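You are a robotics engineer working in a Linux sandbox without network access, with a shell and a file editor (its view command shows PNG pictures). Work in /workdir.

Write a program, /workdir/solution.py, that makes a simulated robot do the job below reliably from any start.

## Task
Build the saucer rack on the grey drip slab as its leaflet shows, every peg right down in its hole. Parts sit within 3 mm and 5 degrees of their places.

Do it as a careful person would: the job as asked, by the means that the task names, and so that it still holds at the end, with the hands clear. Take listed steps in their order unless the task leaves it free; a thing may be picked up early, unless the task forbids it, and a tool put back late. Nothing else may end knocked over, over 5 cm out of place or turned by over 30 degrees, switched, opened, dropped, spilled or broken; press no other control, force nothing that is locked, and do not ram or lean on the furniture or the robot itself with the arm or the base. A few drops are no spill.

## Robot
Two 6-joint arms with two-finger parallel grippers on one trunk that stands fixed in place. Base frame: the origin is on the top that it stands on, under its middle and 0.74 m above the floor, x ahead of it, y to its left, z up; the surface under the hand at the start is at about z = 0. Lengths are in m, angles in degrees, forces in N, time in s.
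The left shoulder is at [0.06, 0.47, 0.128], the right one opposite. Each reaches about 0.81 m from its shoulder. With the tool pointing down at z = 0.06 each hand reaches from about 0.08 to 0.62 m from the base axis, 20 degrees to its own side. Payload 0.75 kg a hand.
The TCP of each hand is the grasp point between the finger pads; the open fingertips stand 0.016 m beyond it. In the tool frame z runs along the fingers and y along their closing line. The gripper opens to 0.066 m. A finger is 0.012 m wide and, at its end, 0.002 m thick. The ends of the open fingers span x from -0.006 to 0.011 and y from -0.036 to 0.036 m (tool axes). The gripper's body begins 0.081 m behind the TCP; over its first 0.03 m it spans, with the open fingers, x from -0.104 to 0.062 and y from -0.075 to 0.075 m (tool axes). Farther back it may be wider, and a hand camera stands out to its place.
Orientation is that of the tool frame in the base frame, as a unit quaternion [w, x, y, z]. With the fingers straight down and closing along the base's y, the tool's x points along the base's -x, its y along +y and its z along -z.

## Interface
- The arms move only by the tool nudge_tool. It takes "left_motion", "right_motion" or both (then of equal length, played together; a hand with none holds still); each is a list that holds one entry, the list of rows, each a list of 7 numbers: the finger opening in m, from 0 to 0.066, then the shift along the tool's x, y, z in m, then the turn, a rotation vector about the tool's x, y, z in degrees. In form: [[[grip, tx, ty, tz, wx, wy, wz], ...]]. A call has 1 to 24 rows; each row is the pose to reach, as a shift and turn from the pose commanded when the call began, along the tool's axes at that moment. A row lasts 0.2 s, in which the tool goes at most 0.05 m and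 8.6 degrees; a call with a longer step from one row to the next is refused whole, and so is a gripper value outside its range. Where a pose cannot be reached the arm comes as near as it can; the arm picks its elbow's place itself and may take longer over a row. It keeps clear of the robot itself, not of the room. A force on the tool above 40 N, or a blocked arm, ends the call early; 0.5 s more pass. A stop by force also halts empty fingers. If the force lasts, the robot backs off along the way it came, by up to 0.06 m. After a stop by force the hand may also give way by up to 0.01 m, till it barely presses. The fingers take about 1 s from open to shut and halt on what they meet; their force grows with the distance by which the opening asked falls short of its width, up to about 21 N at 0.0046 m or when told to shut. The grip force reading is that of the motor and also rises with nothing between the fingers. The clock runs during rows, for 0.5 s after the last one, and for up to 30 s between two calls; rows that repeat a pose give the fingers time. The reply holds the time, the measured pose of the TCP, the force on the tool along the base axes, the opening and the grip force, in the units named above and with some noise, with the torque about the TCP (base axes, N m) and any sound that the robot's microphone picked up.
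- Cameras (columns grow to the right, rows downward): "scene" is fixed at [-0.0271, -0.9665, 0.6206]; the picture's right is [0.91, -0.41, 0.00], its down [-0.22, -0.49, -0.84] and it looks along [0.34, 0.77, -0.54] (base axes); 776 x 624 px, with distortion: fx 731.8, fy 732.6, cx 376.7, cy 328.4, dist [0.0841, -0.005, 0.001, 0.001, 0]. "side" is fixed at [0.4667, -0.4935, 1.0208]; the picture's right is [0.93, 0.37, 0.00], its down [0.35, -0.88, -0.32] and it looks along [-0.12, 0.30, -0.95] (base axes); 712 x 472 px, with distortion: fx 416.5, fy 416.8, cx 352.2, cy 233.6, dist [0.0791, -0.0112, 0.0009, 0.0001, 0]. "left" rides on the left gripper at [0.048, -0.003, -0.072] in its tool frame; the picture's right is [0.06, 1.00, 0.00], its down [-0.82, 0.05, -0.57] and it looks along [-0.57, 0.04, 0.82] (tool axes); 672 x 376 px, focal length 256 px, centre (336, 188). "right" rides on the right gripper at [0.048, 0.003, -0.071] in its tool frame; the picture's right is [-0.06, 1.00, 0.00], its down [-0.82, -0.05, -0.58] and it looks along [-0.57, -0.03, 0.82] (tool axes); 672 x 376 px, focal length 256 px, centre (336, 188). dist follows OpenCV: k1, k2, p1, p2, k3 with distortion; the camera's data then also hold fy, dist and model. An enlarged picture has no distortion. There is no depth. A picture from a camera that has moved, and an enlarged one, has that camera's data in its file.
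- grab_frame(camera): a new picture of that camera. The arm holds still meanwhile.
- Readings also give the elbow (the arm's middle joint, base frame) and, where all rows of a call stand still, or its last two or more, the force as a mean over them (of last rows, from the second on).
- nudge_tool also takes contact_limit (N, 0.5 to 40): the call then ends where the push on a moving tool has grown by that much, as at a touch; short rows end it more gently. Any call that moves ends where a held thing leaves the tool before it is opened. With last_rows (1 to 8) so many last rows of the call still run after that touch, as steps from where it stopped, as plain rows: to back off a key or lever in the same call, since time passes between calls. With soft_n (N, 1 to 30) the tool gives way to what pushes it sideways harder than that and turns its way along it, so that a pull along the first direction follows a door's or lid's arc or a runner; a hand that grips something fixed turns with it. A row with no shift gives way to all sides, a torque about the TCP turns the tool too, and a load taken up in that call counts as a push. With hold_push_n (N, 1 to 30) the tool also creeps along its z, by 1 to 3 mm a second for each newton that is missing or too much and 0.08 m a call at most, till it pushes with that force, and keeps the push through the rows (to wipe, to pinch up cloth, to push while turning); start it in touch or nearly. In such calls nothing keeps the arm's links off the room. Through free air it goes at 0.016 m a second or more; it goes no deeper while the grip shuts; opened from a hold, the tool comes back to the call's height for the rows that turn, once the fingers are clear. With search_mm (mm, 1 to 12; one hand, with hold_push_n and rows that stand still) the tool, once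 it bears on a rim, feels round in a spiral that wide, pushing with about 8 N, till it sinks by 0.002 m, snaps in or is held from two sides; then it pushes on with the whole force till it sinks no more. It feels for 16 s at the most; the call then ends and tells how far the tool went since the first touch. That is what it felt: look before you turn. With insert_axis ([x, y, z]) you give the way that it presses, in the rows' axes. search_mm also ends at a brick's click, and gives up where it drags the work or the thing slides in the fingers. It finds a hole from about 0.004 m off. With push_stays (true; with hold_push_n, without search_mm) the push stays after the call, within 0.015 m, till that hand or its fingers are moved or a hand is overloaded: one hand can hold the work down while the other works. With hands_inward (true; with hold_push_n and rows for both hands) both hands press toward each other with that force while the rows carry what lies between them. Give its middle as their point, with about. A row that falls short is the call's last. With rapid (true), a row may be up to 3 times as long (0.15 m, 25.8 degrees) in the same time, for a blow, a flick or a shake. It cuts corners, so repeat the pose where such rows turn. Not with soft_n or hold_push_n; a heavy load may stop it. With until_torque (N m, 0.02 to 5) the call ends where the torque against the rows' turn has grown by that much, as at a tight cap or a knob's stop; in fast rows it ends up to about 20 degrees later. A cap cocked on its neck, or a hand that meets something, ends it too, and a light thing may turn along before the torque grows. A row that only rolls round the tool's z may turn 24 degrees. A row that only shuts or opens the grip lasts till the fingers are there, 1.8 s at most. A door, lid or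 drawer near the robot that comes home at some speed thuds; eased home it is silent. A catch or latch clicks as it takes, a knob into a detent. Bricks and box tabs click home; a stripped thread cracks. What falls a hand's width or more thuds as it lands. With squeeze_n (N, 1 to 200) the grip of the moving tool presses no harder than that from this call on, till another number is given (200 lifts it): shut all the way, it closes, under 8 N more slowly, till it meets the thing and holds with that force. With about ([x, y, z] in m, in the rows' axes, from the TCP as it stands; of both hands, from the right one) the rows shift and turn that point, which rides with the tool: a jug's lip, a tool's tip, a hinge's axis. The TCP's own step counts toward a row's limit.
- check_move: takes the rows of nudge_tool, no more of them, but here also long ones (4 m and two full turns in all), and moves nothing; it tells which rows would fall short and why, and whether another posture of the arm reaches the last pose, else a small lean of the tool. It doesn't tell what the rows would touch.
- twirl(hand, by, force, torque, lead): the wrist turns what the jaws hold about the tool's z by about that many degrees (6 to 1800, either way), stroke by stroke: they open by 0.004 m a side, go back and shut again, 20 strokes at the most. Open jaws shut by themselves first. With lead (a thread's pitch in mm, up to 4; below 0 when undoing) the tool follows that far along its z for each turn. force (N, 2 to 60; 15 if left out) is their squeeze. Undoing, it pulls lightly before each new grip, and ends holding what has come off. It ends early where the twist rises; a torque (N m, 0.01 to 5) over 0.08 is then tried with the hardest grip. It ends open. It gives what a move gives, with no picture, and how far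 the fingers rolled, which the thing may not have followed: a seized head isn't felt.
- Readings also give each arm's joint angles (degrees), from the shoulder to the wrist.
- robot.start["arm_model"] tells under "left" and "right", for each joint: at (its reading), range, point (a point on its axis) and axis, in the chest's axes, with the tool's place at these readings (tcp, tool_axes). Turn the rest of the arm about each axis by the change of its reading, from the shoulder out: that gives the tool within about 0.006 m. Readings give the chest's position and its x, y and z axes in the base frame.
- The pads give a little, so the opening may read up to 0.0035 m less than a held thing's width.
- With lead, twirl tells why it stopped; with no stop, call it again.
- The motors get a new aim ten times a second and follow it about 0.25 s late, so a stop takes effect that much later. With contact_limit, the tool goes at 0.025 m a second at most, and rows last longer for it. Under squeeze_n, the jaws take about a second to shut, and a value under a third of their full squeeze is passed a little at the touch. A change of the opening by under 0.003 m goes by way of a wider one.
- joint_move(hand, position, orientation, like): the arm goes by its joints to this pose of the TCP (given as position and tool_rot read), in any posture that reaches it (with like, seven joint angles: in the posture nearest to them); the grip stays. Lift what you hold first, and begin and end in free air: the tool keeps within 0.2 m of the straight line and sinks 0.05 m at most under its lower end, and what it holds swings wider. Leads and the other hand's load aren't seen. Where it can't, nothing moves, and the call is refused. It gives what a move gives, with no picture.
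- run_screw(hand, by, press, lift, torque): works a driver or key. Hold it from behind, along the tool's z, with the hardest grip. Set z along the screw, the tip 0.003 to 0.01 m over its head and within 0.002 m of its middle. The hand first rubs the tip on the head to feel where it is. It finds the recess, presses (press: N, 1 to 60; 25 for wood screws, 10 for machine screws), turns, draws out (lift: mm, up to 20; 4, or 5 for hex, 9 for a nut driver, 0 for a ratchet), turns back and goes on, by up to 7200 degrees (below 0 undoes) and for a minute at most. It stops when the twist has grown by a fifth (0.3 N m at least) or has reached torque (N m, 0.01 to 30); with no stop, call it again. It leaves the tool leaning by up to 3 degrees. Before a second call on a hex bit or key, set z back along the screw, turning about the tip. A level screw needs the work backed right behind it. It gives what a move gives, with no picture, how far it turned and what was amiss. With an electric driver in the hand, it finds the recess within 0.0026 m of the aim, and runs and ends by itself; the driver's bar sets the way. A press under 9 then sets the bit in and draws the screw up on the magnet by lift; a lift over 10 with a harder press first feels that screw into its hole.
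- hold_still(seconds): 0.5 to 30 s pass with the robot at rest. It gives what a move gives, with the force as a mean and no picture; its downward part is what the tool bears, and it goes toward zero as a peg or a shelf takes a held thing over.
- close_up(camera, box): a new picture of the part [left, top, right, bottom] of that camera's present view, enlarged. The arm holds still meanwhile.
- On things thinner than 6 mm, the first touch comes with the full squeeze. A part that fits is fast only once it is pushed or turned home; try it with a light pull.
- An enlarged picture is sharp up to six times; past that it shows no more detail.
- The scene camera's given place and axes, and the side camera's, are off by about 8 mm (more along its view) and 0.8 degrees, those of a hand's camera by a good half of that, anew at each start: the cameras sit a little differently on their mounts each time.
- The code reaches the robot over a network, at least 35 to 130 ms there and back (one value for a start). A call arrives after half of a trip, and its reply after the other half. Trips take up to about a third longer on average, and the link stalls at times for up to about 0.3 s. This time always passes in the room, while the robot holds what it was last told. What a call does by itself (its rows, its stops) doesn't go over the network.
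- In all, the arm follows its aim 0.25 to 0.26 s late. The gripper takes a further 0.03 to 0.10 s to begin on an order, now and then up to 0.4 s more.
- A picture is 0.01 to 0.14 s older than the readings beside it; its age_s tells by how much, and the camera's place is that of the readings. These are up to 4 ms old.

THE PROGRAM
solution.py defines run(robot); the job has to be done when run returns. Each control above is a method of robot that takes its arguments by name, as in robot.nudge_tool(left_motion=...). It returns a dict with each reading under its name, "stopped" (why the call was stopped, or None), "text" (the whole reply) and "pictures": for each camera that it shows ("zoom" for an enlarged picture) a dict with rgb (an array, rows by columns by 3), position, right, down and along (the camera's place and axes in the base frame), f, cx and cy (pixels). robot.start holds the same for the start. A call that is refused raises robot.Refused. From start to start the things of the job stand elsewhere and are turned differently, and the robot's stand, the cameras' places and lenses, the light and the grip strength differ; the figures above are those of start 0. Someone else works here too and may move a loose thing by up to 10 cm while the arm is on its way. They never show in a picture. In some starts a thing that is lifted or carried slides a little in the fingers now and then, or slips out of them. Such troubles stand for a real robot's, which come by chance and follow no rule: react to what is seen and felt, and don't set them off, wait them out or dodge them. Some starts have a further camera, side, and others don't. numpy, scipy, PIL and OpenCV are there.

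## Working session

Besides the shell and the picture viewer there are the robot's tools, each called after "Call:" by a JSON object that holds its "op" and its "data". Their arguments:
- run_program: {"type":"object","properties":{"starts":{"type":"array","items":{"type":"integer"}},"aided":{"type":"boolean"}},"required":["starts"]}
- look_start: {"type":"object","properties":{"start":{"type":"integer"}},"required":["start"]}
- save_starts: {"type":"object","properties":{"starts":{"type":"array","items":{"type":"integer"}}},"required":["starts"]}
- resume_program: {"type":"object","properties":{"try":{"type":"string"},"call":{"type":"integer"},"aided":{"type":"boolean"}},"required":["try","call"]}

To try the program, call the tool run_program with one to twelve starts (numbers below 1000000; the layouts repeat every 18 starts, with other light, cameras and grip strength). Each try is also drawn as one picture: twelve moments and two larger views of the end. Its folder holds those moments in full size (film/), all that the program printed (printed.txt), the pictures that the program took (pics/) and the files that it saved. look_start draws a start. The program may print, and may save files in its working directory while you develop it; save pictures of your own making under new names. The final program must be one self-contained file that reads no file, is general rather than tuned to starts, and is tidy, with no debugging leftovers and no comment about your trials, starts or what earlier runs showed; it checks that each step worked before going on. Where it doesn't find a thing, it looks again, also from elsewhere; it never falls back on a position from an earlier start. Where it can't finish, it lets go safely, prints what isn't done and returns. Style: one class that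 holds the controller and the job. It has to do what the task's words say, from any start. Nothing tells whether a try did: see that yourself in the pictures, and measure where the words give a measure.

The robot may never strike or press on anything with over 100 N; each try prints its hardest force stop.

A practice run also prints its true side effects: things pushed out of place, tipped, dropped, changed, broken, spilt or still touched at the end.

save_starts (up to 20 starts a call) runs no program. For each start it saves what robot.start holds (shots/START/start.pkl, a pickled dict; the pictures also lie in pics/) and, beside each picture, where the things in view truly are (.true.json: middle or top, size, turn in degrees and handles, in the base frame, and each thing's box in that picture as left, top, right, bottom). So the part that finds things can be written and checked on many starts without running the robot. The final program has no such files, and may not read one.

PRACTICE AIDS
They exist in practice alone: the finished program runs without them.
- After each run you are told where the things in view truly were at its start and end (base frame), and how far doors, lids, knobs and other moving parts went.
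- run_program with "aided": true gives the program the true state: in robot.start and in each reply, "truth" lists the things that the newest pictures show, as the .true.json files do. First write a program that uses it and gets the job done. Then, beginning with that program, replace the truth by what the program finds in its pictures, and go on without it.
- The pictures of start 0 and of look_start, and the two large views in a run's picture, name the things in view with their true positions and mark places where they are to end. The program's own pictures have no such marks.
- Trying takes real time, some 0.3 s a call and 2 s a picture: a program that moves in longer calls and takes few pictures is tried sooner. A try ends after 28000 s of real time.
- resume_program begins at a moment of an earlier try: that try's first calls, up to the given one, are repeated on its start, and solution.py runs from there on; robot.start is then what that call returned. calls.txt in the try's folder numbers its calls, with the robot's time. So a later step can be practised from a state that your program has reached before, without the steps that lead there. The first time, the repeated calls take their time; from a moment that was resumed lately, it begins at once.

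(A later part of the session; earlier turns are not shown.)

```bash
cd /workdir; cat src/a_base.py src/b_class.py
```

```text
"""Builds the saucer rack: rails, short pegs, tall pegs, handle bars, teaspoon holder.

The hand camera's pictures are matched with edge models of the parts. One Kalman filter holds the
poses of all parts and the calibration of the arms, so every move is planned in the true frame.
Poses are 4 x 4 matrices, lengths are in metres and angles in radians.
"""
from contextlib import suppress
from functools import cache
from itertools import combinations, islice
from operator import itemgetter
from types import SimpleNamespace as Record

import cv2
import numpy as np
from scipy import ndimage
from scipy.spatial import ConvexHull
from scipy.spatial.transform import Rotation

MM = 0.001
DEG = np.pi / 180
UP = np.array([0.0, 0.0, 1.0])

# Kinds of edge: outlines of wood, of the slab and of the peg holder, rims of holes, outlines of wood
# in the hand's shadow and of the fingers. BARE is the colour of the empty table.
WOOD, SLATE, TEAL, HOLE, SHADED, DARK, BARE = range(7)
# By how many pixels each kind of edge seems to lie outside its true place, and how sharp it is.
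EDGE_BIAS = np.array([-0.2, -0.2, -0.45, -0.23, -0.1])
EDGE_WIDTH = np.array([0.5, 1.2, 0.8, 0.5, 0.5]) * MM
# What one picture cannot tell about a part: shift, turn and a common offset of its edges in pixels.
MODEL_ERROR = np.array([0.1 * MM] * 3 + [0.05 * DEG] * 3 + [0.25])

# The rack, in the slab's frame (x towards the ring). A part's origin is the middle of its underside.
SLAB_TOP = 12 * MM
RAIL_X, RAIL_Y = -36 * MM, 40 * MM
RING_X = 116 * MM
SHORT_HOLES = (-40 * MM, 0.0, 40 * MM)
TALL_HOLES = (-80 * MM, 80 * MM)
SHOULDER = 100 * MM
HOLDER_HOLES = [(44 * MM * i, 22 * MM * j, 6 * MM) for i in range(-2, 3) for j in (-1, 1)]
# Where a part takes the foot or the hole of the next one.
SOCKETS = {"rail": [(x, 0, 0) for x in SHORT_HOLES + TALL_HOLES], "tall peg": [(0, 0, SHOULDER)]}
COUNTS = {"holder": 1, "rail": 2, "cup": 1, "bar": 2, "tall peg": 4, "short peg": 6}

# boxes: (low corner, high corner); rods: (x, y, foot, top, radius, chamfer below, chamfer above);
# holes: (x, z, radius); all in mm.
SHAPES = {
    "slab": Record(edge=SLATE, boxes=[((-157.75, -61.65, 2.3), (157.75, 61.65, 10.05))], rods=[], holes=[]),
    "pins": Record(edge=WOOD, boxes=[], holes=[],
                   rods=[(x, y, 12, 26, 4, 0, 1.1) for x in (-139, 67) for y in (-40, 40)]),
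    "holder": Record(edge=TEAL, boxes=[((-106, -39.9, 0), (106, 39.9, 21.8))], rods=[], holes=[]),
    "rail": Record(edge=WOOD, boxes=[((-114, -11.05, 0), (114, 11.05, 17.85))], rods=[],
                   holes=[(x, 17.85, 5.45) for x in (-80, -40, 0, 40, 80)]
                   + [(x, 17.85, 4.65) for x in (-103, 103)]),
    "bar": Record(edge=WOOD, boxes=[((-53.9, -8.85, 0.2), (53.9, 8.85, 11.8))], rods=[],
                  holes=[(x, 12, 4) for x in (-40, 40)]),
    "short peg": Record(edge=WOOD, boxes=[], holes=[], rods=[(0, 0, 0, 70, 5, 1.4, 1.4)]),
    "tall peg": Record(edge=WOOD, boxes=[], holes=[],
                       rods=[(0, 0, 0, 100, 5, 1.4, 0.5), (0, 0, 100, 112, 3.15, 0, 1.25)]),
    "cup": Record(edge=WOOD, boxes=[], holes=[(0, 80, 23.8)], rods=[(0, 0, 0, 80, 27, 0.5, 1.0)]),
}

# The hand in the tool frame, in mm. For a finger, y counts outwards from its gripping face.
OPEN = 0.066
FINGER_EDGES = [((7.15, 2.83, 16), (12.0, 11.8, -6.5), (1, 1, 0)),
                ((7.15, -0.08, 16), (-2.4, -0.11, 16), (0, -1, 1)),
                ((-2.4, -0.11, 16), (-15.8, 3.63, -20.8), (-1, -1, 0))]
FINGER_HULLS = [
    [(7.2, 0, 16), (7.2, 2.9, 16), (-2.4, 0, 16), (-2.4, 2.9, 16), (16, 4, -25), (16, 19.2, -25),
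     (-19.2, 4.5, -30), (-19.2, 21, -30)],
    [(16, 4, -25), (16, 22, -25), (22, 5, -33), (22, 24, -33), (27, 6, -42), (27, 26, -42),
     (25, 7, -55), (25, 26, -55), (-19.2, 4.5, -30), (-19.2, 22, -30), (-32, 7, -60), (-32, 26, -60)]]
HAND_BOXES = [((-34, -58, -82), (22, 58, -58)), ((-36, -76, -130), (22, 76, -76)),
              ((-108, -26, -165), (-30, 26, -80)), ((20, -13, -94), (66, 16, -62)),
              ((-38, -38, -235), (38, 38, -130))]
PAD = np.array([2, 0, 11]) * MM
CAMERA_SPOT = np.array([48, 0, -71]) * MM

# How the parts are handled, in mm. depth: how far a part sinks onto its seat; feet: the holes or the
# foot that must meet it; points: where to hold it; core: a line inside it; aside: where the hand stops
# beside its seat to look, along the tool's x and y.
HANDLING = {
    "rail": Record(depth=14, feet=(-103, 103), aside=(0, 0), core=((-100, 0, 14), (100, 0, 14)),
                   points=[(x, 0, z) for z in (9, 18.5) for x in (0, 20, -20, 45, -45)]),
    "short peg": Record(depth=18, feet=(0,), aside=(-15, 0), core=((0, 0, 25), (0, 0, 60)),
                        points=[(0, 0, 56), (0, 0, 63), (0, 0, 46)]),
    "tall peg": Record(depth=18, feet=(0,), aside=(-15, 0), core=((0, 0, 78), (0, 0, 100)),
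                       points=[(0, 0, 78), (0, 0, 92), (0, 0, 60)]),
    "bar": Record(depth=12, feet=(-40, 40), aside=(0, 55), core=((-30, 0, 6), (30, 0, 6)),
                  points=[(x, 0, 7.5) for x in (0, 15, -15)]),
    "cup": Record(depth=6, feet=(0,), aside=(0, 0), core=((0, 0, 30), (0, 0, 70)),
                  points=[(0, 0, 62), (0, 0, 50)]),
}
PITCHES = np.array([0, 10, -10, 18, -18, 25, -25, 32, 38, -35, 45, -45, 55, -55, 65, 90]) * DEG
# How a part enters its seat: the point that is centred (0 is its first foot, 1 its last), and the
# heights of its feet in mm before and after that. A bar takes one tip first, since tips can give way.
LEVEL_ENTRY = [(0.5, 3, -6)]
BAR_ENTRY = [(0, (3, 10), (-4, 3)), (1, (-4, 3), -5)]
# Sideways offsets in mm for one attempt after the other to find a seat.
OFFSETS = [(0, 0), (0, 0), (0, 0), (-0.8, 0), (0.8, 0), (0, -0.8), (0, 0.8)]
# The cost of a grip above which a part is first moved to a better place.
AWKWARD = 6.0
# How many steps the job may take in all, and how many of them may fail in a row.
MOST_STEPS, MOST_SETBACKS = 60, 9

# The elbow's angle below which an arm is too stretched to steer.
LEAST_BEND = 24 * DEG
# How far each joint trails its aim through friction, before it is learnt, and the play of the tool.
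DEAD_BAND = np.array([0.27, 0.55, 0.45, 0.13, 0.08, 0.25]) * DEG
BASE_ERROR = np.array([3 * MM, 3 * MM, 2 * MM] + [0.6 * DEG] * 3)
JOINT_ERROR = np.array([1.5, 1.2, 1.2, 4, 4, 4]) * DEG
ARM_PLAY = np.array([0.4 * MM] * 3 + [0.12 * DEG] * 3)

# Standard deviations of a part's pose: found flat on the table, found in any pose, sitting in a seat,
# and added at each step.
ON_TABLE = np.array([5 * MM, 5 * MM, 0.05 * MM, 0.02 * DEG, 0.02 * DEG, 3 * DEG])
ASTRAY = np.array([2 * MM] * 3 + [3 * DEG] * 3)
SEATED = np.array([0.6 * MM, 0.6 * MM, 0.15 * MM, 0.1 * DEG, 0.1 * DEG, 0.4 * DEG])
DRIFT = np.array([0.15 * MM, 0.15 * MM, 0.03 * MM, 0.02 * DEG, 0.02 * DEG, 0.05 * DEG])
# The same for a held part, in the tool's axes: just gripped, bent by a load, after a slip, and else.
GRIPPED = np.array([0.7 * MM, 0.6 * MM, 0.7 * MM, 1.0 * DEG, 1.2 * DEG, 0.7 * DEG])
BENT = np.array([0.7 * MM, 0.7 * MM, 0.7 * MM, 2.0 * DEG, 2.0 * DEG, 0.7 * DEG])
SLIPPED = np.array([1.2 * MM, 0.3 * MM, 1.5 * MM, 0.4 * DEG, 1.5 * DEG, 0.3 * DEG])
CREEP = np.array([0.15 * MM, 0.1 * MM, 0.4 * MM, 0.15 * DEG, 0.4 * DEG, 0.1 * DEG])

# Where a hand looks from: x, y, z, then yaw and pitch in degrees. The second round of the search
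# looks from other sides and farther out.
SEARCH = [[(0.24, -0.21, 0.31, 0, 3), (0.22, -0.05, 0.28, 20, 12), (0.33, -0.04, 0.27, 60, 20),
           (0.28, -0.15, 0.27, 90, 10), (0.22, -0.30, 0.28, 90, 0), (0.38, -0.14, 0.27, 0, 15),
           (0.38, -0.30, 0.30, 0, 12), (0.42, -0.48, 0.30, 0, 10), (0.27, -0.33, 0.30, -90, 0),
           (0.27, -0.47, 0.30, 0, 0), (0.17, -0.22, 0.30, 0, -15)],
          [(0.27, -0.24, 0.27, 0, 0), (0.16, -0.10, 0.28, 90, 10), (0.15, 0.0, 0.27, 60, 25),
           (0.28, 0.0, 0.26, 75, 28), (0.38, -0.08, 0.26, 45, 25), (0.40, -0.22, 0.27, 70, 10),
           (0.43, -0.36, 0.29, -30, 10), (0.36, -0.50, 0.29, -60, 10), (0.24, -0.55, 0.30, -60, 0),
           (0.22, -0.34, 0.27, -70, -5), (0.18, -0.26, 0.27, 110, 0), (0.33, -0.20, 0.25, -60, 0)]]
LEFT_VIEWS = [(0.24, 0.10, 0.27, -90, 12), (0.20, 0.06, 0.25, -45, 10), (0.36, 0.10, 0.25, -110, 10),
              (0.30, 0.10, 0.22, -20, 15)]
INSPECTION = [(-0.03, 0.0, 0.22, 0, 5), (0.0, 0.06, 0.22, -90, 5), (0.0, -0.06, 0.22, 90, 5)]

# The part of the table that is searched, as a grid of points.
CELL = 2 * MM
CELLS = np.moveaxis(np.mgrid[0:0.72:CELL, -0.7:0.3:CELL, 0:1], 0, -1)[:, :, 0]


# ---------------------------------------------------------------- poses

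def turn(vector):
    """The rotation matrix of a rotation vector."""
    return cv2.Rodrigues(np.asarray(vector, float))[0]


def nearest_rotation(matrix):
    return Rotation.from_matrix(matrix).as_matrix()


def pose(position=(0, 0, 0), rotation=None):
    result = np.eye(4)
    result[:3, 3] = position
    if rotation is not None:
        result[:3, :3] = rotation
    return result


def flat(x, y, z=0.0, yaw=0.0):
    """An upright pose."""
    return pose((x, y, z), turn(yaw * UP))


def inverse(frame):
    return pose(-frame[:3, :3].T @ frame[:3, 3], frame[:3, :3].T)


def apply(frame, points):
    return np.asarray(points) @ frame[:3, :3].T + frame[:3, 3]


def shifted(frame, shift):
    return pose(frame[:3, 3] + shift, frame[:3, :3])


def from_step(step):
    """The pose given by a shift and a rotation vector."""
    return pose(step[:3], turn(step[3:]))


def to_step(frame):
    return np.r_[frame[:3, 3], Rotation.from_matrix(frame[:3, :3]).as_rotvec()]


def adjoint(frame):
    """Turns a small step in a frame's own axes into a shift of the world's origin and a turn."""
    result = np.kron(np.eye(2), frame[:3, :3])
    result[:3, 3:] = np.cross(frame[:3, 3], frame[:3, :3].T).T
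    return result


def between(start, end, share):
    return start @ from_step(share * to_step(inverse(start) @ end))


def apart(first, second):
    """The distance and the angle between two poses."""
    step = to_step(inverse(first) @ second)
    return np.linalg.norm(step[:3]), np.linalg.norm(step[3:])


def heading(frame):
    return np.arctan2(frame[1, 0], frame[0, 0])


def lean_of(frame):
    return np.arccos(np.clip(frame[2, 2], -1, 1))


def pointing_down(yaw, pitch=0.0, roll=0.0):
    """A tool orientation. The camera looks towards yaw; a positive pitch swings the fingers that way."""
    return turn(yaw * UP) @ np.diag([-1.0, 1.0, -1.0]) @ turn([0, -pitch, 0]) @ turn([roll, 0, 0])


def spread(shift, angle):
    """Six standard deviations from shifts in mm and angles in degrees (each one value or three)."""
    return np.r_[np.broadcast_to(shift, 3) * MM, np.broadcast_to(angle, 3) * DEG]


# ---------------------------------------------------------------- kinematics

def forward(arm, joints):
    """The tool's pose relative to the shoulder, and the direction and a point of each joint axis."""
    links = (0 * UP, arm.upper, 0 * UP, arm.fore * UP, 0 * UP, arm.hand * UP)
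    rotation, point, axes, points = np.eye(3), np.zeros(3), [], []
    for angle, axis, link in zip(joints, np.eye(3)[[2, 1, 1, 2, 1, 2]], links):
        axes.append(rotation @ axis)
        points.append(point)
        rotation = rotation @ turn(angle * axis)
        point = point + rotation @ link
    return pose(point, rotation), np.array(axes), np.array(points)


def backward(arm, tool):
    """The elbow-up joint angles for a tool pose relative to the shoulder; stretched if too far."""
    wrist = tool[:3, 3] - arm.hand * tool[:3, 2]
    upper, span = np.linalg.norm(arm.upper), np.linalg.norm(wrist)
    cosine = (span ** 2 - upper ** 2 - arm.fore ** 2) / (2 * upper * arm.fore)
    bend, crank = np.arccos(np.clip(cosine, -1, 1)), np.arctan2(arm.upper[0], arm.upper[2])
    waist = np.arctan2(wrist[1], wrist[0])
    shoulder = (np.arctan2(np.hypot(wrist[0], wrist[1]), wrist[2]) - crank
                - np.arctan2(arm.fore * np.sin(bend), upper + arm.fore * np.cos(bend)))
    rest = (turn(waist * UP) @ turn([0, shoulder + bend + crank, 0])).T @ tool[:3, :3]
    return np.array([waist, shoulder, bend + crank, np.arctan2(rest[1, 2], rest[0, 2]),
                     np.arccos(np.clip(rest[2, 2], -1, 1)), np.arctan2(rest[2, 1], -rest[2, 0])])


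def row_lengths(path, tool_of):
    """The length of each step of a joint path, as a share of the longest row that the robot takes."""
    tools = [tool_of(joints) for joints in path]
    return np.array([np.max(np.divide(apart(a, b), (0.048, 8.3 * DEG))) for a, b in zip(tools, tools[1:])])


def paced(path, tool_of, speed):
    """Joint positions along a path, one for each row, easing in and out. Speed 1 is nearly the top."""
    along = np.r_[0, np.cumsum(row_lengths(path, tool_of) + 1e-9)]
    rows = np.arange(int(along[-1] / (0.85 * speed)) + 3) + 1
    steps = np.minimum(np.minimum(rows / 2, rows[::-1] / 3), 1)
    marks = np.cumsum(steps) / steps.sum() * along[-1]
    return np.transpose([np.interp(marks, along, column) for column in np.transpose(path)])


def within_row_limits(path, tool_of):
    """The path after its first point, with steps that are too long for a row split up."""
    return [point for a, b, length in zip(path, path[1:], row_lengths(path, tool_of))
            for point in np.linspace(a, b, int(length) + 2)[1:]]


# ---------------------------------------------------------------- shapes

@cache
def bounds(kind):
    """The low and the high corner of a box around a part."""
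    shape = SHAPES[kind]
    corners = [corner for box in shape.boxes for corner in box]
    for x, y, foot, top, radius, _, _ in shape.rods:
        corners += [(x - radius, y - radius, foot), (x + radius, y + radius, top)]
    return np.min(corners, 0) * MM, np.max(corners, 0) * MM


def box_outline(eye, low, high, kind, step):
    """Samples (points, tangents, outward directions, kinds) on the outline of a box seen from eye."""
    corners, pieces = np.array([low, high]), []
    for along in range(3):
        b, c = (along + 1) % 3, (along + 2) % 3
        count = max(2, int((high[along] - low[along]) / step))
        for i, j in ((0, 0), (0, 1), (1, 0), (1, 1)):
            out = np.zeros(3)
            out[b], out[c] = 2 * i - 1, 2 * j - 1
            if ((eye[b] - corners[i, b]) * out[b] > 0) == ((eye[c] - corners[j, c]) * out[c] > 0):
                continue
            points = np.zeros((count, 3))
            points[:, along] = np.linspace(low[along] + 3 * MM, high[along] - 3 * MM, count)
            points[:, b], points[:, c] = corners[i, b], corners[j, c]
            pieces.append((points, np.tile(np.eye(3)[along], (count, 1)), np.tile(out, (count, 1)),
                           np.full(count, kind)))
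    return pieces


def circle(centre, radius, count, kind):
    angles = (np.arange(count) + 0.5) * 2 * np.pi / count
    out = np.c_[np.cos(angles), np.sin(angles), np.zeros(count)]
    return centre + radius * out, np.cross(UP, out), out, np.full(count, kind)


def rod_outline(eye, rod, step):
< truncated lines 311-693 >
...bout its upright axis, or also end over end."""
    turns = [flat(0, 0, 0, yaw) for yaw in np.arange(0, 360, 180 if SHAPES[kind].boxes else 15) * DEG]
    if with_flips and kind in ("rail", "bar", "short peg"):
        flip = from_step([0, 0, sum(bounds(kind))[2], np.pi, 0, 0])
        turns += [flip @ twin for twin in turns]
    return turns


@cache
def leans():
    """How a peg can stand in a wide hole: upright, or leaning on the rim in any direction."""
    pivot = pose(8 * MM * UP)
    turns = [turn(yaw * UP) @ (lean, 0, 0) for lean in (7 * DEG, 13 * DEG) for yaw in np.arange(0, 360, 20) * DEG]
    return np.array([pivot @ pose(rotation=turn(vector)) @ inverse(pivot) for vector in [0 * UP, *turns]])


@cache
def holds(kind):
    """The tool's possible poses in a part's frame, with their costs, cheapest first.

    A rail or a bar that lies on its side can also be held across its thickness.
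    """
    points, result = np.array(HANDLING[kind].points) * MM, []
    spots = [(0.3 * rank, pose(point)) for rank, point in enumerate(points)]
    if SHAPES[kind].boxes:
        _, half_width, height = bounds(kind)[1]
        spots += [(6 + 15 * abs(x), from_step([x, 2 * MM - half_width, height / 2, 90 * DEG, 0, 0]))
                  for x in np.unique(points[:, 0])]
    for cost, spot in spots:
        for pitch in PITCHES:
            hold = spot @ pose(rotation=pointing_down(0, pitch)) @ pose(-PAD)
            foot = inverse(hold)[:3, 3] - CAMERA_SPOT
            unseen = ("peg" in kind) * (3 * (pitch < 0) + 3 * (np.arctan2(-foot[0], foot[2]) < 4 * DEG))
            result.append((cost + 2 * abs(pitch) + unseen, hold))
    return sorted(result, key=itemgetter(0))


def drawn_back(tool, height):
    """A tool pose raised by a height, in the plane of the fingers' faces."""
    way = UP - tool[2, 1] * tool[:3, 1]
    return shifted(tool, height * way / way[2])


def lowest_point(place, kind):
    return min(apply(place, piece.points)[:, 2].min() for piece in part_solids(kind))


def above_floor(tool, place, kind):
    """A tool pose, drawn back so that the open fingers stay above what a part at this place lies on."""
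    tips = min(apply(tool, finger_points(FINGER_HULLS[0][:4], opening(kind), side))[:, 2].min()
               for side in (-1, 1))
    return drawn_back(tool, max(0, lowest_point(place, kind) + 1.5 * MM - tips))


def loose(kind, place):
    """A part that is no member of the estimate, to try a pose with."""
    return Record(kind=kind, parent=None, link=np.eye(4), local=place)


def others(parts, *without):
    return [part for part in parts if all(part is not other for other in without)]


def new_seat(kind, parent, local, depth, facing=None):
    """A place for a part. Where there is a choice, the fingers close across the facing direction."""
    return Record(kind=kind, parent=parent, local=local, depth=depth * MM, facing=facing)


def leaflet_steps():
    """The kind and the place on the slab of each part, in the order of the leaflet."""
    sides = (RAIL_Y, -RAIL_Y)
    steps = [("rail", flat(RAIL_X, y, SLAB_TOP)) for y in sides]
    for kind, holes in (("short peg", SHORT_HOLES), ("tall peg", TALL_HOLES)):
        steps += [(kind, flat(RAIL_X + x, y, SLAB_TOP)) for y in sides for x in holes]
    steps += [("bar", flat(RAIL_X + x, 0, SLAB_TOP + SHOULDER, 90 * DEG)) for x in TALL_HOLES]
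    return steps + [("cup", flat(RING_X, 0, SLAB_TOP))]
# ---------------------------------------------------------------- the robot and the job

class RackBuilder:
    """Holds the arms, the estimate of the scene and the steps of the job."""

    def __init__(self, robot):
        self.robot = robot
        self.covariance = np.zeros((0, 0))
        self.frames, self.parts, self.seats, self.cards = [], [], [], []
        self.setbacks, self.avoided, self.tried = 0, [], []
        self.slab, self.unfound, self.bare = None, None, np.zeros(CELLS.shape[:2])
        self.right, self.left = self.new_arm("right"), self.new_arm("left")

    # ------------------------------------------------------------ the estimate

    def new_slot(self, deviation):
        size = len(self.covariance)
        self.covariance = np.pad(self.covariance, (0, 6))
        self.covariance[size:, size:] = np.diag(deviation ** 2)
        return slice(size, size + 6)

    def new_frame(self, parent, local, deviation, **fields):
        """A frame of the estimate. Its pose is that of its parent, times link, times local."""
        frame = Record(slot=self.new_slot(deviation), parent=parent, link=np.eye(4), local=local, **fields)
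        self.frames.append(frame)
        return frame

    def new_part(self, kind, parent, local, deviation):
        part = self.new_frame(parent, local, deviation, kind=kind)
        self.parts.append(part)
        return part

    def forget(self, part):
        """Drops a part from the estimate, with all that stands in it."""
        self.parts = [other for other in others(self.parts, part) if other.parent is not part]

    def known(self, kind):
        return [part for part in self.parts if part.kind == kind]

    def missing(self):
        return [kind for kind, count in COUNTS.items() for _ in range(count - len(self.known(kind)))]

    def attach(self, frame, parent, local, deviation, about=None):
        """Gives a frame a new parent and forgets what was known about it."""
        frame.parent, frame.local = parent, local
        self.covariance[frame.slot] = self.covariance[:, frame.slot] = 0
        self.loosen(frame, deviation, about)

    def loosen(self, frame, deviation, about=None):
        """Adds doubt about a frame's pose, in its own axes or in those of a pose in its parent."""
        spreads = adjoint(np.eye(4) if about is None else inverse(frame.local) @ about) * deviation
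        self.covariance[frame.slot, frame.slot] += spreads @ spreads.T

    def where(self, frame):
        return np.eye(4) if frame is None else self.where(frame.parent) @ frame.link @ frame.local

    def twists(self, frame):
        """How a frame moves in the world (shift of the origin, turn) with each entry of the state."""
        if frame is None:
            return np.zeros((6, len(self.covariance)))
        result = self.twists(frame.parent)
        result[:, frame.slot] = adjoint(self.where(frame))
        if frame is self.right or frame is self.left:
            _, axes, points = forward(frame, frame.joints + frame.offsets)
            result[:, frame.offset_slot] = (adjoint(frame.parent.local)
                                            @ np.c_[np.cross(points, axes), axes].T)
        return result

    def amend(self, step):
        for frame in self.frames:
            frame.local = frame.local @ from_step(step[frame.slot])
        for arm in (self.right, self.left):
            arm.offsets = arm.offsets + step[arm.offset_slot]
            arm.link = forward(arm, arm.joints + arm.offsets)[0]

    def set_joints(self, arm, joints):
        """Takes a joint reading. The arm's local pose is its play, which fades as the arm moves."""
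        kept = np.exp(-np.linalg.norm(joints - arm.joints) / (40 * DEG))
        arm.local = from_step(kept * to_step(arm.local))
        self.covariance[arm.slot] *= kept
        self.covariance[:, arm.slot] *= kept
        self.loosen(arm, np.sqrt(1 - kept ** 2) * ARM_PLAY)
        arm.joints, arm.link = joints, forward(arm, joints + arm.offsets)[0]

    def new_arm(self, name):
        start = self.robot.start
        model = start["arm_model"][name]
        points = np.array(model["point"])
        shoulder, upper = points[1] + start["chest position"], points[3] - points[1]
        crank = np.arctan2(upper @ np.cross(model["axis"][1], UP), upper[2]) - model["at"][1] * DEG
        base = self.new_frame(None, pose(shoulder), BASE_ERROR)
        arm = self.new_frame(base, np.eye(4), ARM_PLAY, name=name, shoulder=shoulder, held=None, camera=None)
        arm.upper = np.linalg.norm(upper) * np.array([np.sin(crank), 0, np.cos(crank)])
        arm.fore, arm.hand = np.linalg.norm(points[5] - points[3]), np.linalg.norm(model["tcp"] - points[5])
        arm.limits = np.delete(model["range"], 2, 0) * DEG + [4 * DEG, -4 * DEG]
        arm.limits[4, 0] = 12 * DEG
        arm.offsets, arm.offset_slot = np.zeros(6), self.new_slot(JOINT_ERROR)
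        reading = pose(model["tcp"] + shoulder - points[1], nearest_rotation(np.transpose(model["tool_axes"])))
        arm.joints = backward(arm, shifted(reading, -shoulder))
        arm.link = forward(arm, arm.joints)[0]
        arm.given_mount = inverse(reading) @ camera_pose(start["pictures"][name])
        arm.gap, arm.grip, arm.width = start[name + "_finger_gap"], OPEN, 0.0
        arm.aim, arm.band = arm.joints.copy(), DEAD_BAND.copy()
        arm.doubt = np.array([np.diag([band, 0.3 * band]) ** 2 for band in DEAD_BAND])
        return arm

    def tool_at(self, arm, joints):
        """The true tool pose at these joint readings."""
        return arm.parent.local @ forward(arm, joints + arm.offsets)[0] @ arm.local

    def joints_for(self, arm, tool):
        """The joint readings at which the tool truly has this pose, or None where it is out of reach."""
        joints = backward(arm, inverse(arm.parent.local) @ tool @ inverse(arm.local)) - arm.offsets
        usable = (joints > arm.limits[:, 0]).all() and (joints < arm.limits[:, 1]).all()
        return joints if usable and joints[2] > LEAST_BEND else None

    # ------------------------------------------------------------ moving an arm

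    def call(self, control, **arguments):
        try:
            return getattr(self.robot, control)(**arguments)
        except self.robot.Refused as refusal:
            raise RuntimeError(f"{control} was refused: {refusal}") from refusal

    def take_reading(self, arm, reply):
        w, x, y, z = reply[arm.name + "_tool_rot"]
        tool = pose(reply[arm.name + "_position"] - arm.shoulder, Rotation.from_quat([x, y, z, w]).as_matrix())
        self.set_joints(arm, backward(arm, tool))
        arm.gap = reply[arm.name + "_finger_gap"]

    def send(self, arm, aims, grips=None, **options):
        """Plays one row for each aim of the joints. Raises RuntimeError if the call is cut short."""
        grips = [arm.grip] * len(aims) if grips is None else grips
        for first in range(0, len(aims), 24):
            origin, rows = inverse(forward(arm, arm.aim)[0]), []
            for aim, grip in zip(aims[first:first + 24], grips[first:first + 24]):
                step = to_step(origin @ forward(arm, aim)[0])
                rows.append([float(grip), *step[:3].tolist(), *(step[3:] / DEG).tolist()])
            reply = self.call("nudge_tool", **{arm.name + "_motion": [rows]}, **options)
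            arm.aim, arm.grip = aim, grip
            self.take_reading(arm, reply)
            if reply["stopped"] or "out of reach" in reply["text"]:
                arm.aim = arm.joints.copy()
                arm.doubt[:, 0, 0] = (1.5 * DEG) ** 2
                raise RuntimeError(f"the {arm.name} arm was stopped: {reply['stopped'] or 'out of reach'}")
            if arm.held and not arm.grip and not self.holds_it(arm):
                raise RuntimeError(f"the {arm.held.kind} has left the fingers")
        return reply

    def holds_it(self, arm):
        """Whether the shut fingers stand as far apart as the part that they were to take is wide."""
        return -4.5 * MM < arm.gap - arm.width < 2 * MM

    def follow(self, arm, legs, speed=1.0, free=True, **options):
        """Moves along legs of joint positions, with each joint's aim ahead by its band of friction."""
        def tool_of(joints):
            return forward(arm, joints)[0]

        start = reached = arm.joints
        aims, way = [], np.zeros(6)
        for leg in legs:
            for point in paced([reached, *leg], tool_of, speed):
                moving = np.abs(point - reached) > 0.04 * DEG
                way, reached = np.where(moving, np.sign(point - reached), way), np.where(moving, point, reached)
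                aims += [reached + way * arm.band] if aims else [start + way * arm.band, reached + way * arm.band]
        reply = self.send(arm, within_row_limits([arm.aim, *aims, aims[-1]], tool_of), **options)
        change = 0.01 * np.linalg.norm(reached - start)
        arm.doubt += np.diag([change + 0.04 * DEG, 0.3 * change + 0.01 * DEG]) ** 2
        if free:
            if reply[arm.name + "_wrist_force"][2] > 10 and (self.where(arm) - self.tool_at(arm, reached))[2, 3] > 0.006:
                raise RuntimeError(f"the {arm.name} hand has met something on its way down")
            self.learn_friction(arm, way, 0.1 * DEG + 0.15 * np.linalg.norm(aims[-1] - aims[-2]))
        return reply

    def learn_friction(self, arm, way, scatter):
        """Refines each joint's aim and band from how far it trails the aim after a free move."""
        arm.aim = arm.aim.copy()
        for joint in np.flatnonzero(way):
            slope, doubt = np.array([1.0, way[joint]]), arm.doubt[joint]
            gain = doubt @ slope / (slope @ doubt @ slope + scatter ** 2)
            surprise = arm.aim[joint] - arm.joints[joint] - way[joint] * arm.band[joint]
            arm.aim[joint] -= gain[0] * surprise
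            arm.band[joint] = max(arm.band[joint] + gain[1] * surprise, 0)
            arm.doubt[joint] = doubt - np.outer(gain, slope @ doubt)

    def straight(self, arm, start, goal):
        """The joint positions along a straight line of the tool, or None if one is out of reach."""
        distance, angle = apart(start, goal)
        count = 1 + int(distance / (8 * MM) + angle / (5 * DEG))
        path = [self.leaning_into_reach(arm, between(start, goal, (k + 1) / count)) for k in range(count)]
        return None if any(joints is None for joints in path) else path

    def go_straight(self, arm, goal, speed=0.5, free=True, **options):
        path = self.straight(arm, self.where(arm), goal)
        if path is None:
            raise RuntimeError(f"the {arm.name} hand cannot reach its goal")
        return self.follow(arm, [path], speed, free, **options)

    def unfold(self, arm, goal):
        """Takes a stretched arm to a pose by its joints, since the tool cannot be steered from there."""
        joints = self.joints_for(arm, goal)
        tool = shifted(forward(arm, joints)[0], arm.shoulder)
        x, y, z, w = Rotation.from_matrix(tool[:3, :3]).as_quat().tolist()
        self.take_reading(arm, self.call("joint_move", hand=arm.name, position=tool[:3, 3].tolist(),
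                                         orientation=[w, x, y, z], like=[0, 0, 0, 90, 0, 90, 0]))
        arm.aim = joints

    def set_grip(self, arm, opening):
        """Opens or shuts the fingers while the joints rest in the middle of their bands."""
        relax = within_row_limits([arm.aim, arm.joints], lambda joints: forward(arm, joints)[0])
        return self.send(arm, [*relax, *[arm.joints] * 3], [arm.grip] * len(relax) + [opening] * 3)
```

```bash
cd /workdir; sed -n 305,700p src/a_base.py
```

```text
    angles = (np.arange(count) + 0.5) * 2 * np.pi / count
    out = np.c_[np.cos(angles), np.sin(angles), np.zeros(count)]
    return centre + radius * out, np.cross(UP, out), out, np.full(count, kind)


def rod_outline(eye, rod, step):
    """Samples on the outline of an upright wooden rod with chamfered ends."""
    x, y, foot, top, radius, below, above = rod
    towards, pieces = eye[:2] - (x, y), []
    distance = np.linalg.norm(towards)
    if distance > 1.05 * radius:
        count = max(2, int((top - foot) / step))
        heights = foot + below + (np.arange(count) + 0.5) / count * (top - foot - below - above)
        for side in (-1, 1):
            angle = np.arctan2(towards[1], towards[0]) + side * np.arccos(radius / distance)
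            out = np.array([np.cos(angle), np.sin(angle), 0.0])
            pieces.append((np.array([x, y, 0]) + radius * out + heights[:, None] * UP,
                           np.tile(UP, (count, 1)), np.tile(out, (count, 1)), np.full(count, WOOD)))
    count = max(16, int(4 * np.pi * radius / step))
    for height, chamfer, way in ((foot, below, -1), (top, above, 1)):
        rims = [(radius, height - way * chamfer, (1, 0), (1, way)),
                (radius - chamfer, height, (1, way), (0, way))]
        for size, z, face_a, face_b in rims:
            points, tangents, out, kinds = circle(np.array([x, y, z]), size, count, WOOD)
            sight = np.c_[((eye - points) * out).sum(1), (eye - points)[:, 2]]
            keep = (sight @ face_a > 0) != (sight @ face_b > 0)
            out = out * (face_a[0] + face_b[0]) + (face_a[1] + face_b[1]) * UP
            pieces.append((points[keep], tangents[keep], out[keep], kinds[keep]))
    return pieces


def outline(kind, eye, step):
    """All edge samples of a part seen from eye, in the part's frame."""
    shape, pieces = SHAPES[kind], []
    for low, high in shape.boxes:
        pieces += box_outline(eye, np.array(low) * MM, np.array(high) * MM, shape.edge, 1.5 * step)
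    for rod in shape.rods:
        pieces += rod_outline(eye, np.array(rod) * MM, step)
    for x, z, radius in shape.holes:
        if eye[2] > z * MM + 0.3 * np.hypot(eye[0] - x * MM, eye[1]):
            count = int(np.clip(8 * radius * MM / step, 8, 24))
            pieces.append(circle(np.array([x, 0, z]) * MM, radius * MM, count, HOLE))
    return [np.concatenate(column) for column in zip(*pieces)]


def entry(kind, eye, rays, shrink=0.3 * MM):
    """For each ray eye + t * ray, the t at which it enters the part, or infinity."""
    shape, first = SHAPES[kind], np.full(len(rays), np.inf)
    rays = np.where(np.abs(rays) < 1e-9, 1e-9, rays)
    for low, high in shape.boxes:
        a, b = (np.array(low) * MM + shrink - eye) / rays, (np.array(high) * MM - shrink - eye) / rays
        near, far = np.minimum(a, b).max(1), np.maximum(a, b).min(1)
        first = np.where((near < far) & (far > 0), np.minimum(first, near), first)
    for rod in shape.rods:
        x, y, foot, top, radius, below, above = np.array(rod) * MM
        offset = eye[:2] - (x, y)
        a, b = (rays[:, :2] ** 2).sum(1), rays[:, :2] @ offset
        square = b * b - a * (offset @ offset - (radius - shrink) ** 2)
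        root = np.sqrt(np.maximum(square, 0))
        low = (foot + (max(shrink, below) if below else 0) - eye[2]) / rays[:, 2]
        high = (top - max(shrink, above) - eye[2]) / rays[:, 2]
        near = np.maximum((-b - root) / a, np.minimum(low, high))
        far = np.minimum((-b + root) / a, np.maximum(low, high))
        first = np.where((square > 0) & (near < far) & (far > 0), np.minimum(first, near), first)
    return first


def finger_points(points, gap, side):
    return (np.array(points) * MM + [0, gap / 2, 0]) * [1, side, 1]


# ---------------------------------------------------------------- pictures

def table_white(rgb):
    """The colour of the white table top, taken from the bright quarter of a picture."""
    pixels = rgb.reshape(-1, 3)[::5].astype(float)
    brightness = pixels.sum(1)
    return np.median(pixels[brightness >= np.percentile(brightness, 75)], 0)


def camera_pose(picture):
    axes = np.array([picture["right"], picture["down"], picture["along"]]).T
    return pose(picture["position"], nearest_rotation(axes))


def make_view(picture, white):
    """A picture as three channels: warmth (red less blue), greenness and brightness."""
    rgb = cv2.GaussianBlur(picture["rgb"].astype(np.float32), (0, 0), 0.7) / np.float32(white)
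    channels = np.dstack([rgb[..., 0] - rgb[..., 2], rgb[..., 1] - rgb[..., 0], rgb.mean(2)])
    return Record(channels=channels, masks={}, focal=picture["f"], size=np.array(rgb.shape[1::-1]),
                  centre=np.array([picture["cx"], picture["cy"]]) - 0.5)


def colour_mask(view, colour):
    """Where a view shows wood, the slab's grey, the holder's teal or the bare table."""
    warm, green, light = np.moveaxis(view.channels, 2, 0)
    if colour == WOOD:
        return (warm > np.clip(light - 0.2, 0.06, 0.25) * light) & (green + 0.85 * warm > -0.01)
    if colour == SLATE:
        return (warm < -0.07 * light) & (warm > -0.35 * light) & (light > 0.27) & (green < 0.06)
    if colour == TEAL:
        return (green > 0.12 * light) & (warm < 0.1 * light) & (-warm < 1.4 * green)
    contrast = cv2.morphologyEx(light, cv2.MORPH_GRADIENT, np.ones((5, 5), np.uint8))
    return (light > 0.6) & (np.abs(warm) < 0.07) & (np.abs(green) < 0.05) & (contrast < 0.1)


def project(view, points):
    return view.centre + view.focal * points[..., :2] / np.maximum(points[..., 2:], MM)


def sample(image, pixels):
    pixels = pixels.astype(np.float32)
    return cv2.remap(image, pixels[..., 0], pixels[..., 1], cv2.INTER_LINEAR,
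                     borderMode=cv2.BORDER_REPLICATE)


def edge_normals(view, points, tangents, outward):
    """The pixels of edge samples given in the camera frame, and their outward normals."""
    pixels = project(view, points)
    normals = (project(view, points + 1e-4 * tangents) - pixels)[:, ::-1] * [1, -1]
    normals /= np.linalg.norm(normals, axis=1, keepdims=True) + 1e-12
    way = (normals * (project(view, points + 1e-4 * outward) - pixels)).sum(1)
    return pixels, normals * np.where(way < 0, -1, 1)[:, None]


def pixel_slopes(view, points, normals):
    """How far a sample moves along its normal for each metre that it moves in the camera frame."""
    depth = points[:, 2:]
    return view.focal / depth * np.c_[normals, -(normals * points[:, :2]).sum(1) / depth[:, 0]]


def find_edges(view, pixels, normals, kinds, reach):
    """Along each normal: the offset of the best edge of its kind, and its strength from 0 to 1."""
    half = int(np.ceil(np.max(reach))) + 4
    steps = np.arange(-half, half + 1.0)
    kinds, reach = kinds[:, None], np.reshape(reach, (-1, 1))
    aside = normals[:, ::-1] * [1, -1] * np.select([kinds == SLATE, kinds == HOLE], [3.0, 0.4], 1.0)
    lines = pixels[:, None] + steps[:, None] * normals[:, None]
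    warm, green, light = np.moveaxis(
        sum(sample(view.channels, lines + k * aside[:, None]) for k in (-1, 0, 1)) / 3, 2, 0)
    cases = [kinds == WOOD, kinds == SLATE, kinds == TEAL]
    signal = np.select(cases, [warm / 0.1, -warm / 0.06, green / 0.07], -light / 0.12)
    fall = signal[:, 2:-4] - signal[:, 4:-2]
    fall = np.where(kinds == SLATE, (fall + signal[:, 1:-5] - signal[:, 5:-1]) / 2, fall)
    warmer = (warm[:, 2:-4] - warm[:, 4:-2]) / 0.1
    fall = np.maximum(fall, np.select([kinds == SHADED, kinds == HOLE], [warmer, -warmer], fall))
    hue_in, hue_out = (warm / light)[:, :-6], (warm / light)[:, 6:]
    light_in, light_out, green_in = light[:, :-6], light[:, 6:], green[:, :-6]
    likely = np.select(
        cases + [kinds == HOLE, kinds == SHADED],
        [(hue_in > 0.15) & (hue_out < 0.6 * hue_in),
         (hue_in < -0.06) & (hue_out > -0.07) & (hue_out < 0.12) & (light_in > 0.33) & (green_in < 0.06),
         (green_in > 0.12 * light_in) & (hue_out < 0.15),
         (hue_out > 0.2) | ((hue_out > 0.05) & (light_out < 0.4)),
         (light_in < 0.45) | (hue_in > 0.15)],
        (light_in < 0.5) & (hue_in < 0.1))
    steps = steps[3:-3]
    peak = np.zeros(fall.shape, bool)
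    peak[:, 1:-1] = (fall[:, 1:-1] >= fall[:, :-2]) & (fall[:, 1:-1] > fall[:, 2:])
    score = np.where(peak & likely & (fall > 0.25) & (np.abs(steps) <= reach + 0.5),
                     np.minimum(fall, 1.5 + 0.1 * fall) * np.exp(-0.5 * (steps / reach) ** 2), 0)
    rows, best = np.arange(len(pixels)), np.clip(score.argmax(1), 1, len(steps) - 2)
    a, b, c = fall[rows, best - 1], fall[rows, best], fall[rows, best + 1]
    offsets = steps[best] + np.clip(0.5 * (a - c) / np.minimum(a - 2 * b + c, -1e-6), -0.5, 0.5)
    return offsets, np.where(score[rows, best] > 0, np.minimum(b, 1.0), 0.0)


def silhouette(view, bodies):
    """The pixels that convex bodies cover, with a margin. Their corners are in the camera frame."""
    mask = np.zeros(view.size[::-1], np.uint8)
    for corners in bodies:
        pixels = np.clip(project(view, corners), -9e3, 9e3)
        cv2.fillConvexPoly(mask, cv2.convexHull(pixels.astype(np.int32)), 1)
    width = 2 * int(3 + view.focal / 130) + 1
    return cv2.dilate(mask, np.ones((width, width), np.uint8)) > 0


def in_sight(view, pixels, hidden):
    """Which pixels lie in the picture and outside a mask of hidden ones."""
    column, row = np.moveaxis(np.clip(np.rint(pixels), 0, view.size - 1).astype(int), -1, 0)
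    return ((pixels > 4) & (pixels < view.size - 5)).all(-1) & ~hidden[row, column]


def in_shadow(points, kinds):
    """The kinds of edge for samples on a held part, given in the tool's frame."""
    deep = (points[..., 2] < 8 * MM) & (np.linalg.norm(points, axis=-1) < 60 * MM)
    return np.where(deep & (kinds == WOOD), SHADED, kinds)


def find_slip(view, mount, kind, local, most_pivot):
    """The held part's pose after the slide and pivot that explain a view best, and what they gain."""
    seen = inverse(mount) @ local
    points, tangents, outward, kinds = outline(kind, inverse(seen)[:3, 3], np.ptp(bounds(kind), 0).max() / 50)
    normals = edge_normals(view, apply(seen, points), tangents @ seen[:3, :3].T, outward @ seen[:3, :3].T)[1]
    slides = np.mgrid[-6:7:2, 0:1, -24:25].reshape(3, -1).T * MM
    best, still = (-np.inf, None), 0
    for pivot in np.arange(-most_pivot, most_pivot + 1) * DEG:
        turned = pose(PAD) @ from_step([0, 0, 0, 0, pivot, 0]) @ pose(-PAD) @ local
        moved = apply(turned, points) + slides[:, None]
        ahead = apply(inverse(mount), moved)
        pixels, margin = project(view, ahead), normals * 0.8 * MM * view.focal / ahead[..., 2:]
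        inner, outer = sample(view.channels, pixels - margin), sample(view.channels, pixels + margin)
        warmer, darker = (inner - outer)[..., 0] / 0.12, (outer - inner)[..., 2] / 0.15
        role = in_shadow(moved, kinds)
        edge = np.where(role == WOOD, warmer, np.maximum(darker, np.where(role == HOLE, -warmer, warmer)))
        empty = (role != HOLE) & (inner[..., 2] > 0.45) & (inner[..., 0] < 0.08 * inner[..., 2])
        scores = (np.where(empty, -2, np.clip(edge, 0, 1) - 1) * in_sight(view, pixels, view.hidden)).sum(1)
        scores -= np.abs(slides / MM) @ (0.5, 0, 0.15) + 0.15 * abs(pivot) / DEG
        still = still if pivot else scores[len(slides) // 2]
        if scores.max() > best[0]:
            best = scores.max(), shifted(turned, slides[scores.argmax()])
    return best[1], best[0] - still


def fit_mount(view, given, gap):
    """The camera's true pose on the hand, from the fingers' outlines, and the share of them found."""
    pieces = []
    for side in (-1, 1):
        for (start, end, out), count in zip(FINGER_EDGES, (24, 8, 24)):
            start, end = finger_points([start, end], gap, side)
            margin = 2 * MM / np.linalg.norm(end - start)
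            pieces.append((np.linspace(start, end, 101)[np.linspace(100 * margin, 100 - 100 * margin,
                                                                    count).astype(int)],
                           np.tile(end - start, (count, 1)), np.tile(out, (count, 1)) * [1, side, 1]))
    points, tangents, outward = (np.concatenate(column) for column in zip(*pieces))

    def seen_from(mount):
        local = apply(inverse(mount), points)
        return (local, *edge_normals(view, local, tangents @ mount[:3, :3], outward @ mount[:3, :3]))

    local, _, normals = seen_from(given)
    shifts = np.mgrid[-12:13:1.5, -12:13:1.5, -15:16:3].reshape(3, -1).T * MM
    pixels = project(view, local - (shifts @ given[:3, :3])[:, None])
    light = np.clip(view.channels[..., 2], 0.3, 0.55)
    contrast = sum(sample(light, pixels + d * normals) - sample(light, pixels - d * normals) for d in (3, 6))
    step = np.r_[shifts[contrast.sum(1).argmax()] @ given[:3, :3], 0, 0, 0]
    for reach in (10, 7, 4, 3, 2, 2):
        local, pixels, normals = seen_from(given @ from_step(step))
        offsets, strength = find_edges(view, pixels, normals, np.full(len(pixels), DARK), reach)
        slopes = pixel_slopes(view, local, normals)
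        jacobian = -np.c_[slopes, np.cross(local, slopes)]
        weighted = jacobian.T * strength / (1 + (3 * offsets / reach) ** 2) / 0.3 ** 2
        prior = np.diag(spread(5, 0.35) ** -2.0)
        step += np.linalg.solve(weighted @ jacobian + prior, weighted @ offsets - prior @ step)
    return given @ from_step(step), np.mean((strength > 0) & (np.abs(offsets) < 1))


# ---------------------------------------------------------------- maps of the table

def beyond_footprint(kind, points):
    """How far points, given in a part's frame, lie outside the area that it stands on."""
    half = bounds(kind)[1][:2]
    if SHAPES[kind].boxes:
        return (np.abs(points[..., :2]) - half).max(-1)
    return np.linalg.norm(points[..., :2], axis=-1) - half[0]


def kernel_offsets(reach):
    """The offsets of the cells of a map that a thing of this reach and its surroundings can cover."""
    size = int(reach / CELL) + 6
    return np.moveaxis(np.mgrid[-size:size + 1, -size:size + 1], 0, -1) * CELL


def best_footprint(share, kind):
    """The place on a map that a part's footprint fits best, and the contrast with its surroundings."""
    offsets, best = kernel_offsets(np.linalg.norm(bounds(kind)[1][:2])), (-np.inf, None)
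    for yaw in np.arange(0, np.pi, 2.5 * DEG) if SHAPES[kind].boxes else [0.0]:
        beyond = beyond_footprint(kind, offsets @ turn(yaw * UP)[:2, :2])
        inner, ring = beyond < 0, (beyond > 3 * MM) & (beyond < 10 * MM)
        kernel = np.float32(inner / inner.sum() - 0.7 * ring / ring.sum())
        scores = cv2.filter2D(np.float32(share), -1, kernel, borderType=cv2.BORDER_CONSTANT)
        if scores.max() > best[0]:
            best = scores.max(), flat(*CELLS[np.unravel_index(scores.argmax(), scores.shape)][:2], 0, yaw)
    return best


def poses_along(points, kind):
    """The poses in which a part could lie along a heap of points."""
    middle = points.mean(0)
    axis = np.linalg.svd(points - middle, full_matrices=False)[2][0]
    middle = middle + axis * np.percentile((points - middle) @ axis, [2, 98]).mean()
    side = np.cross(UP + 1e-6, axis)
    side /= np.linalg.norm(side)
    lying = pose(middle, np.c_[axis, side, np.cross(axis, side)])
    turns = [(roll, 0, 0) for roll in range(-60, 91, 30)] if SHAPES[kind].boxes else [(0, 90, 0), (0, -90, 0)]
    return [lying @ pose(rotation=turn(np.array(angles) * DEG)) @ pose(-np.mean(bounds(kind), 0))
            for angles in turns]


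def triangulate(first, second):
    """The points in the room where the features of two views agree."""
    pairs = cv2.BFMatcher().knnMatch(first.codes, second.codes, k=2)
    best = np.array([(a.queryIdx, a.trainIdx) for a, b in pairs if a.distance < 0.8 * b.distance], int)
    a, b = first.rays[best.reshape(-1, 2)[:, 0]], second.rays[best.reshape(-1, 2)[:, 1]]
    normal, baseline = np.cross(a, b), second.eye - first.eye
    sine = np.linalg.norm(normal, axis=1) + 1e-9
    depth = (np.cross(baseline, b) * normal).sum(1) / sine ** 2
    good = (sine > 0.15) & (np.abs(normal @ baseline) < 2.5 * MM * sine) & (depth > 0.1) & (depth < 0.7)
    return first.eye + a[good] * depth[good, None]


def leaning_card(points):
    """The corners of a solid around the leaning card that most of these points lie on, or None."""
    terms = np.c_[np.ones(len(points)), points[:, 1:]]
    trios = np.random.default_rng(0).integers(len(points), size=(400, 3))
    planes = (np.linalg.pinv(terms[trios]) @ points[trios, :1])[..., 0]
    near = (np.abs(planes @ terms.T - points[:, 0]) < 3 * MM) & (np.abs(planes[:, 2:] - 0.7) < 0.6)
    on_card = near[near.sum(1).argmax()]
    if on_card.sum() < 12:
        return None
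    plane = np.linalg.lstsq(terms[on_card], points[on_card, 0], rcond=None)[0]
    low, high = points[on_card].min(0) - 0.025, points[on_card].max(0) + 0.025
    return np.array([(x, y, z) for y in (low[1], high[1]) for z in (0, max(high[2], 0.2))
                     for x in (plane @ (1, y, z), high[0] + 0.2)])


# ---------------------------------------------------------------- solids

def solid(corners):
    """A convex solid as the planes of its faces and points along its edges."""
    hull = ConvexHull(corners)
    edges = {tuple(sorted(np.delete(face, k)))
             for index, face in enumerate(hull.simplices) for k in range(3)
             if hull.equations[index, :3] @ hull.equations[hull.neighbors[index, k], :3] < 0.999}
    points = [np.linspace(a, b, 2 + int(np.linalg.norm(b - a) / (8 * MM))) for a, b in hull.points[list(edges)]]
    return Record(planes=np.unique(hull.equations.round(5), axis=0),
                  points=np.unique(np.concatenate(points).round(5), axis=0))


def block(low, high):
    return [(x, y, z) for x in (low[0], high[0]) for y in (low[1], high[1]) for z in (low[2], high[2])]


def prism(x, y, foot, top, radius, sides=8):
    rim = circle(np.array([x, y, 0.0]), radius / np.cos(np.pi / sides), sides, WOOD)[0]
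    return np.r_[rim + foot * UP, rim + top * UP]


@cache
def part_solids(kind):
    shape = SHAPES[kind]
    corners = [block(*box) for box in shape.boxes]
    corners += [prism(*rod[:5], sides=16 if rod[4] > 10 else 8) for rod in shape.rods]
    if kind == "slab":
        corners = [block((-158, -62, 0), (158, 62, 12)), prism(RING_X / MM, 0, 12, 18, 32)]
    return [solid(np.array(points) * MM) for points in corners]


@cache
def hand_solids(gap_mm):
    return ([solid(finger_points(hull, gap_mm * MM, side)) for side in (-1, 1) for hull in FINGER_HULLS]
            + [solid(np.array(block(*box)) * MM) for box in HAND_BOXES])


def joined(placed):
    """One body made of (pose, solids) pairs."""
    planes = [piece.planes @ inverse(frame) for frame, pieces in placed for piece in pieces]
    return Record(planes=np.concatenate(planes), starts=np.cumsum([0] + [len(rows) for rows in planes[:-1]]),
                  points=np.concatenate([apply(frame, piece.points) for frame, pieces in placed
                                         for piece in pieces]))


def nearest(body, points):
    """A lower bound for the distance of points from a body; negative for a point inside it."""
    heights = body.planes[:, :3] @ points.T + body.planes[:, 3:]
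    return np.maximum.reduceat(heights, body.starts).min(initial=np.inf)


def clearance(hand, tool, room):
    """The gap between a body that rides on the tool and the room, at a pose of the tool."""
    own, others = apply(tool, hand.points), apply(inverse(tool), room.points)
    close = ((others > hand.points.min(0) - 0.03) & (others < hand.points.max(0) + 0.03)).all(1)
    lowest = own[np.argsort(own[:, 2])[:250]]
    return min(nearest(hand, others[close]), nearest(room, lowest), lowest[0, 2] + 4 * MM)


# ---------------------------------------------------------------- grips

def opening(kind):
    return min(2 * bounds(kind)[1][1] + 12 * MM, OPEN)


def feet_of(kind):
    return np.outer(HANDLING[kind].feet, (MM, 0, 0))


@cache
def twins(kind, with_flips=False):
    """The turns that leave a part looking the same: about its upright axis, or also end over end."""
    turns = [flat(0, 0, 0, yaw) for yaw in np.arange(0, 360, 180 if SHAPES[kind].boxes else 15) * DEG]
    if with_flips and kind in ("rail", "bar", "short peg"):
        flip = from_step([0, 0, sum(bounds(kind))[2], np.pi, 0, 0])
        turns += [flip @ twin for twin in turns]
    return turns
```

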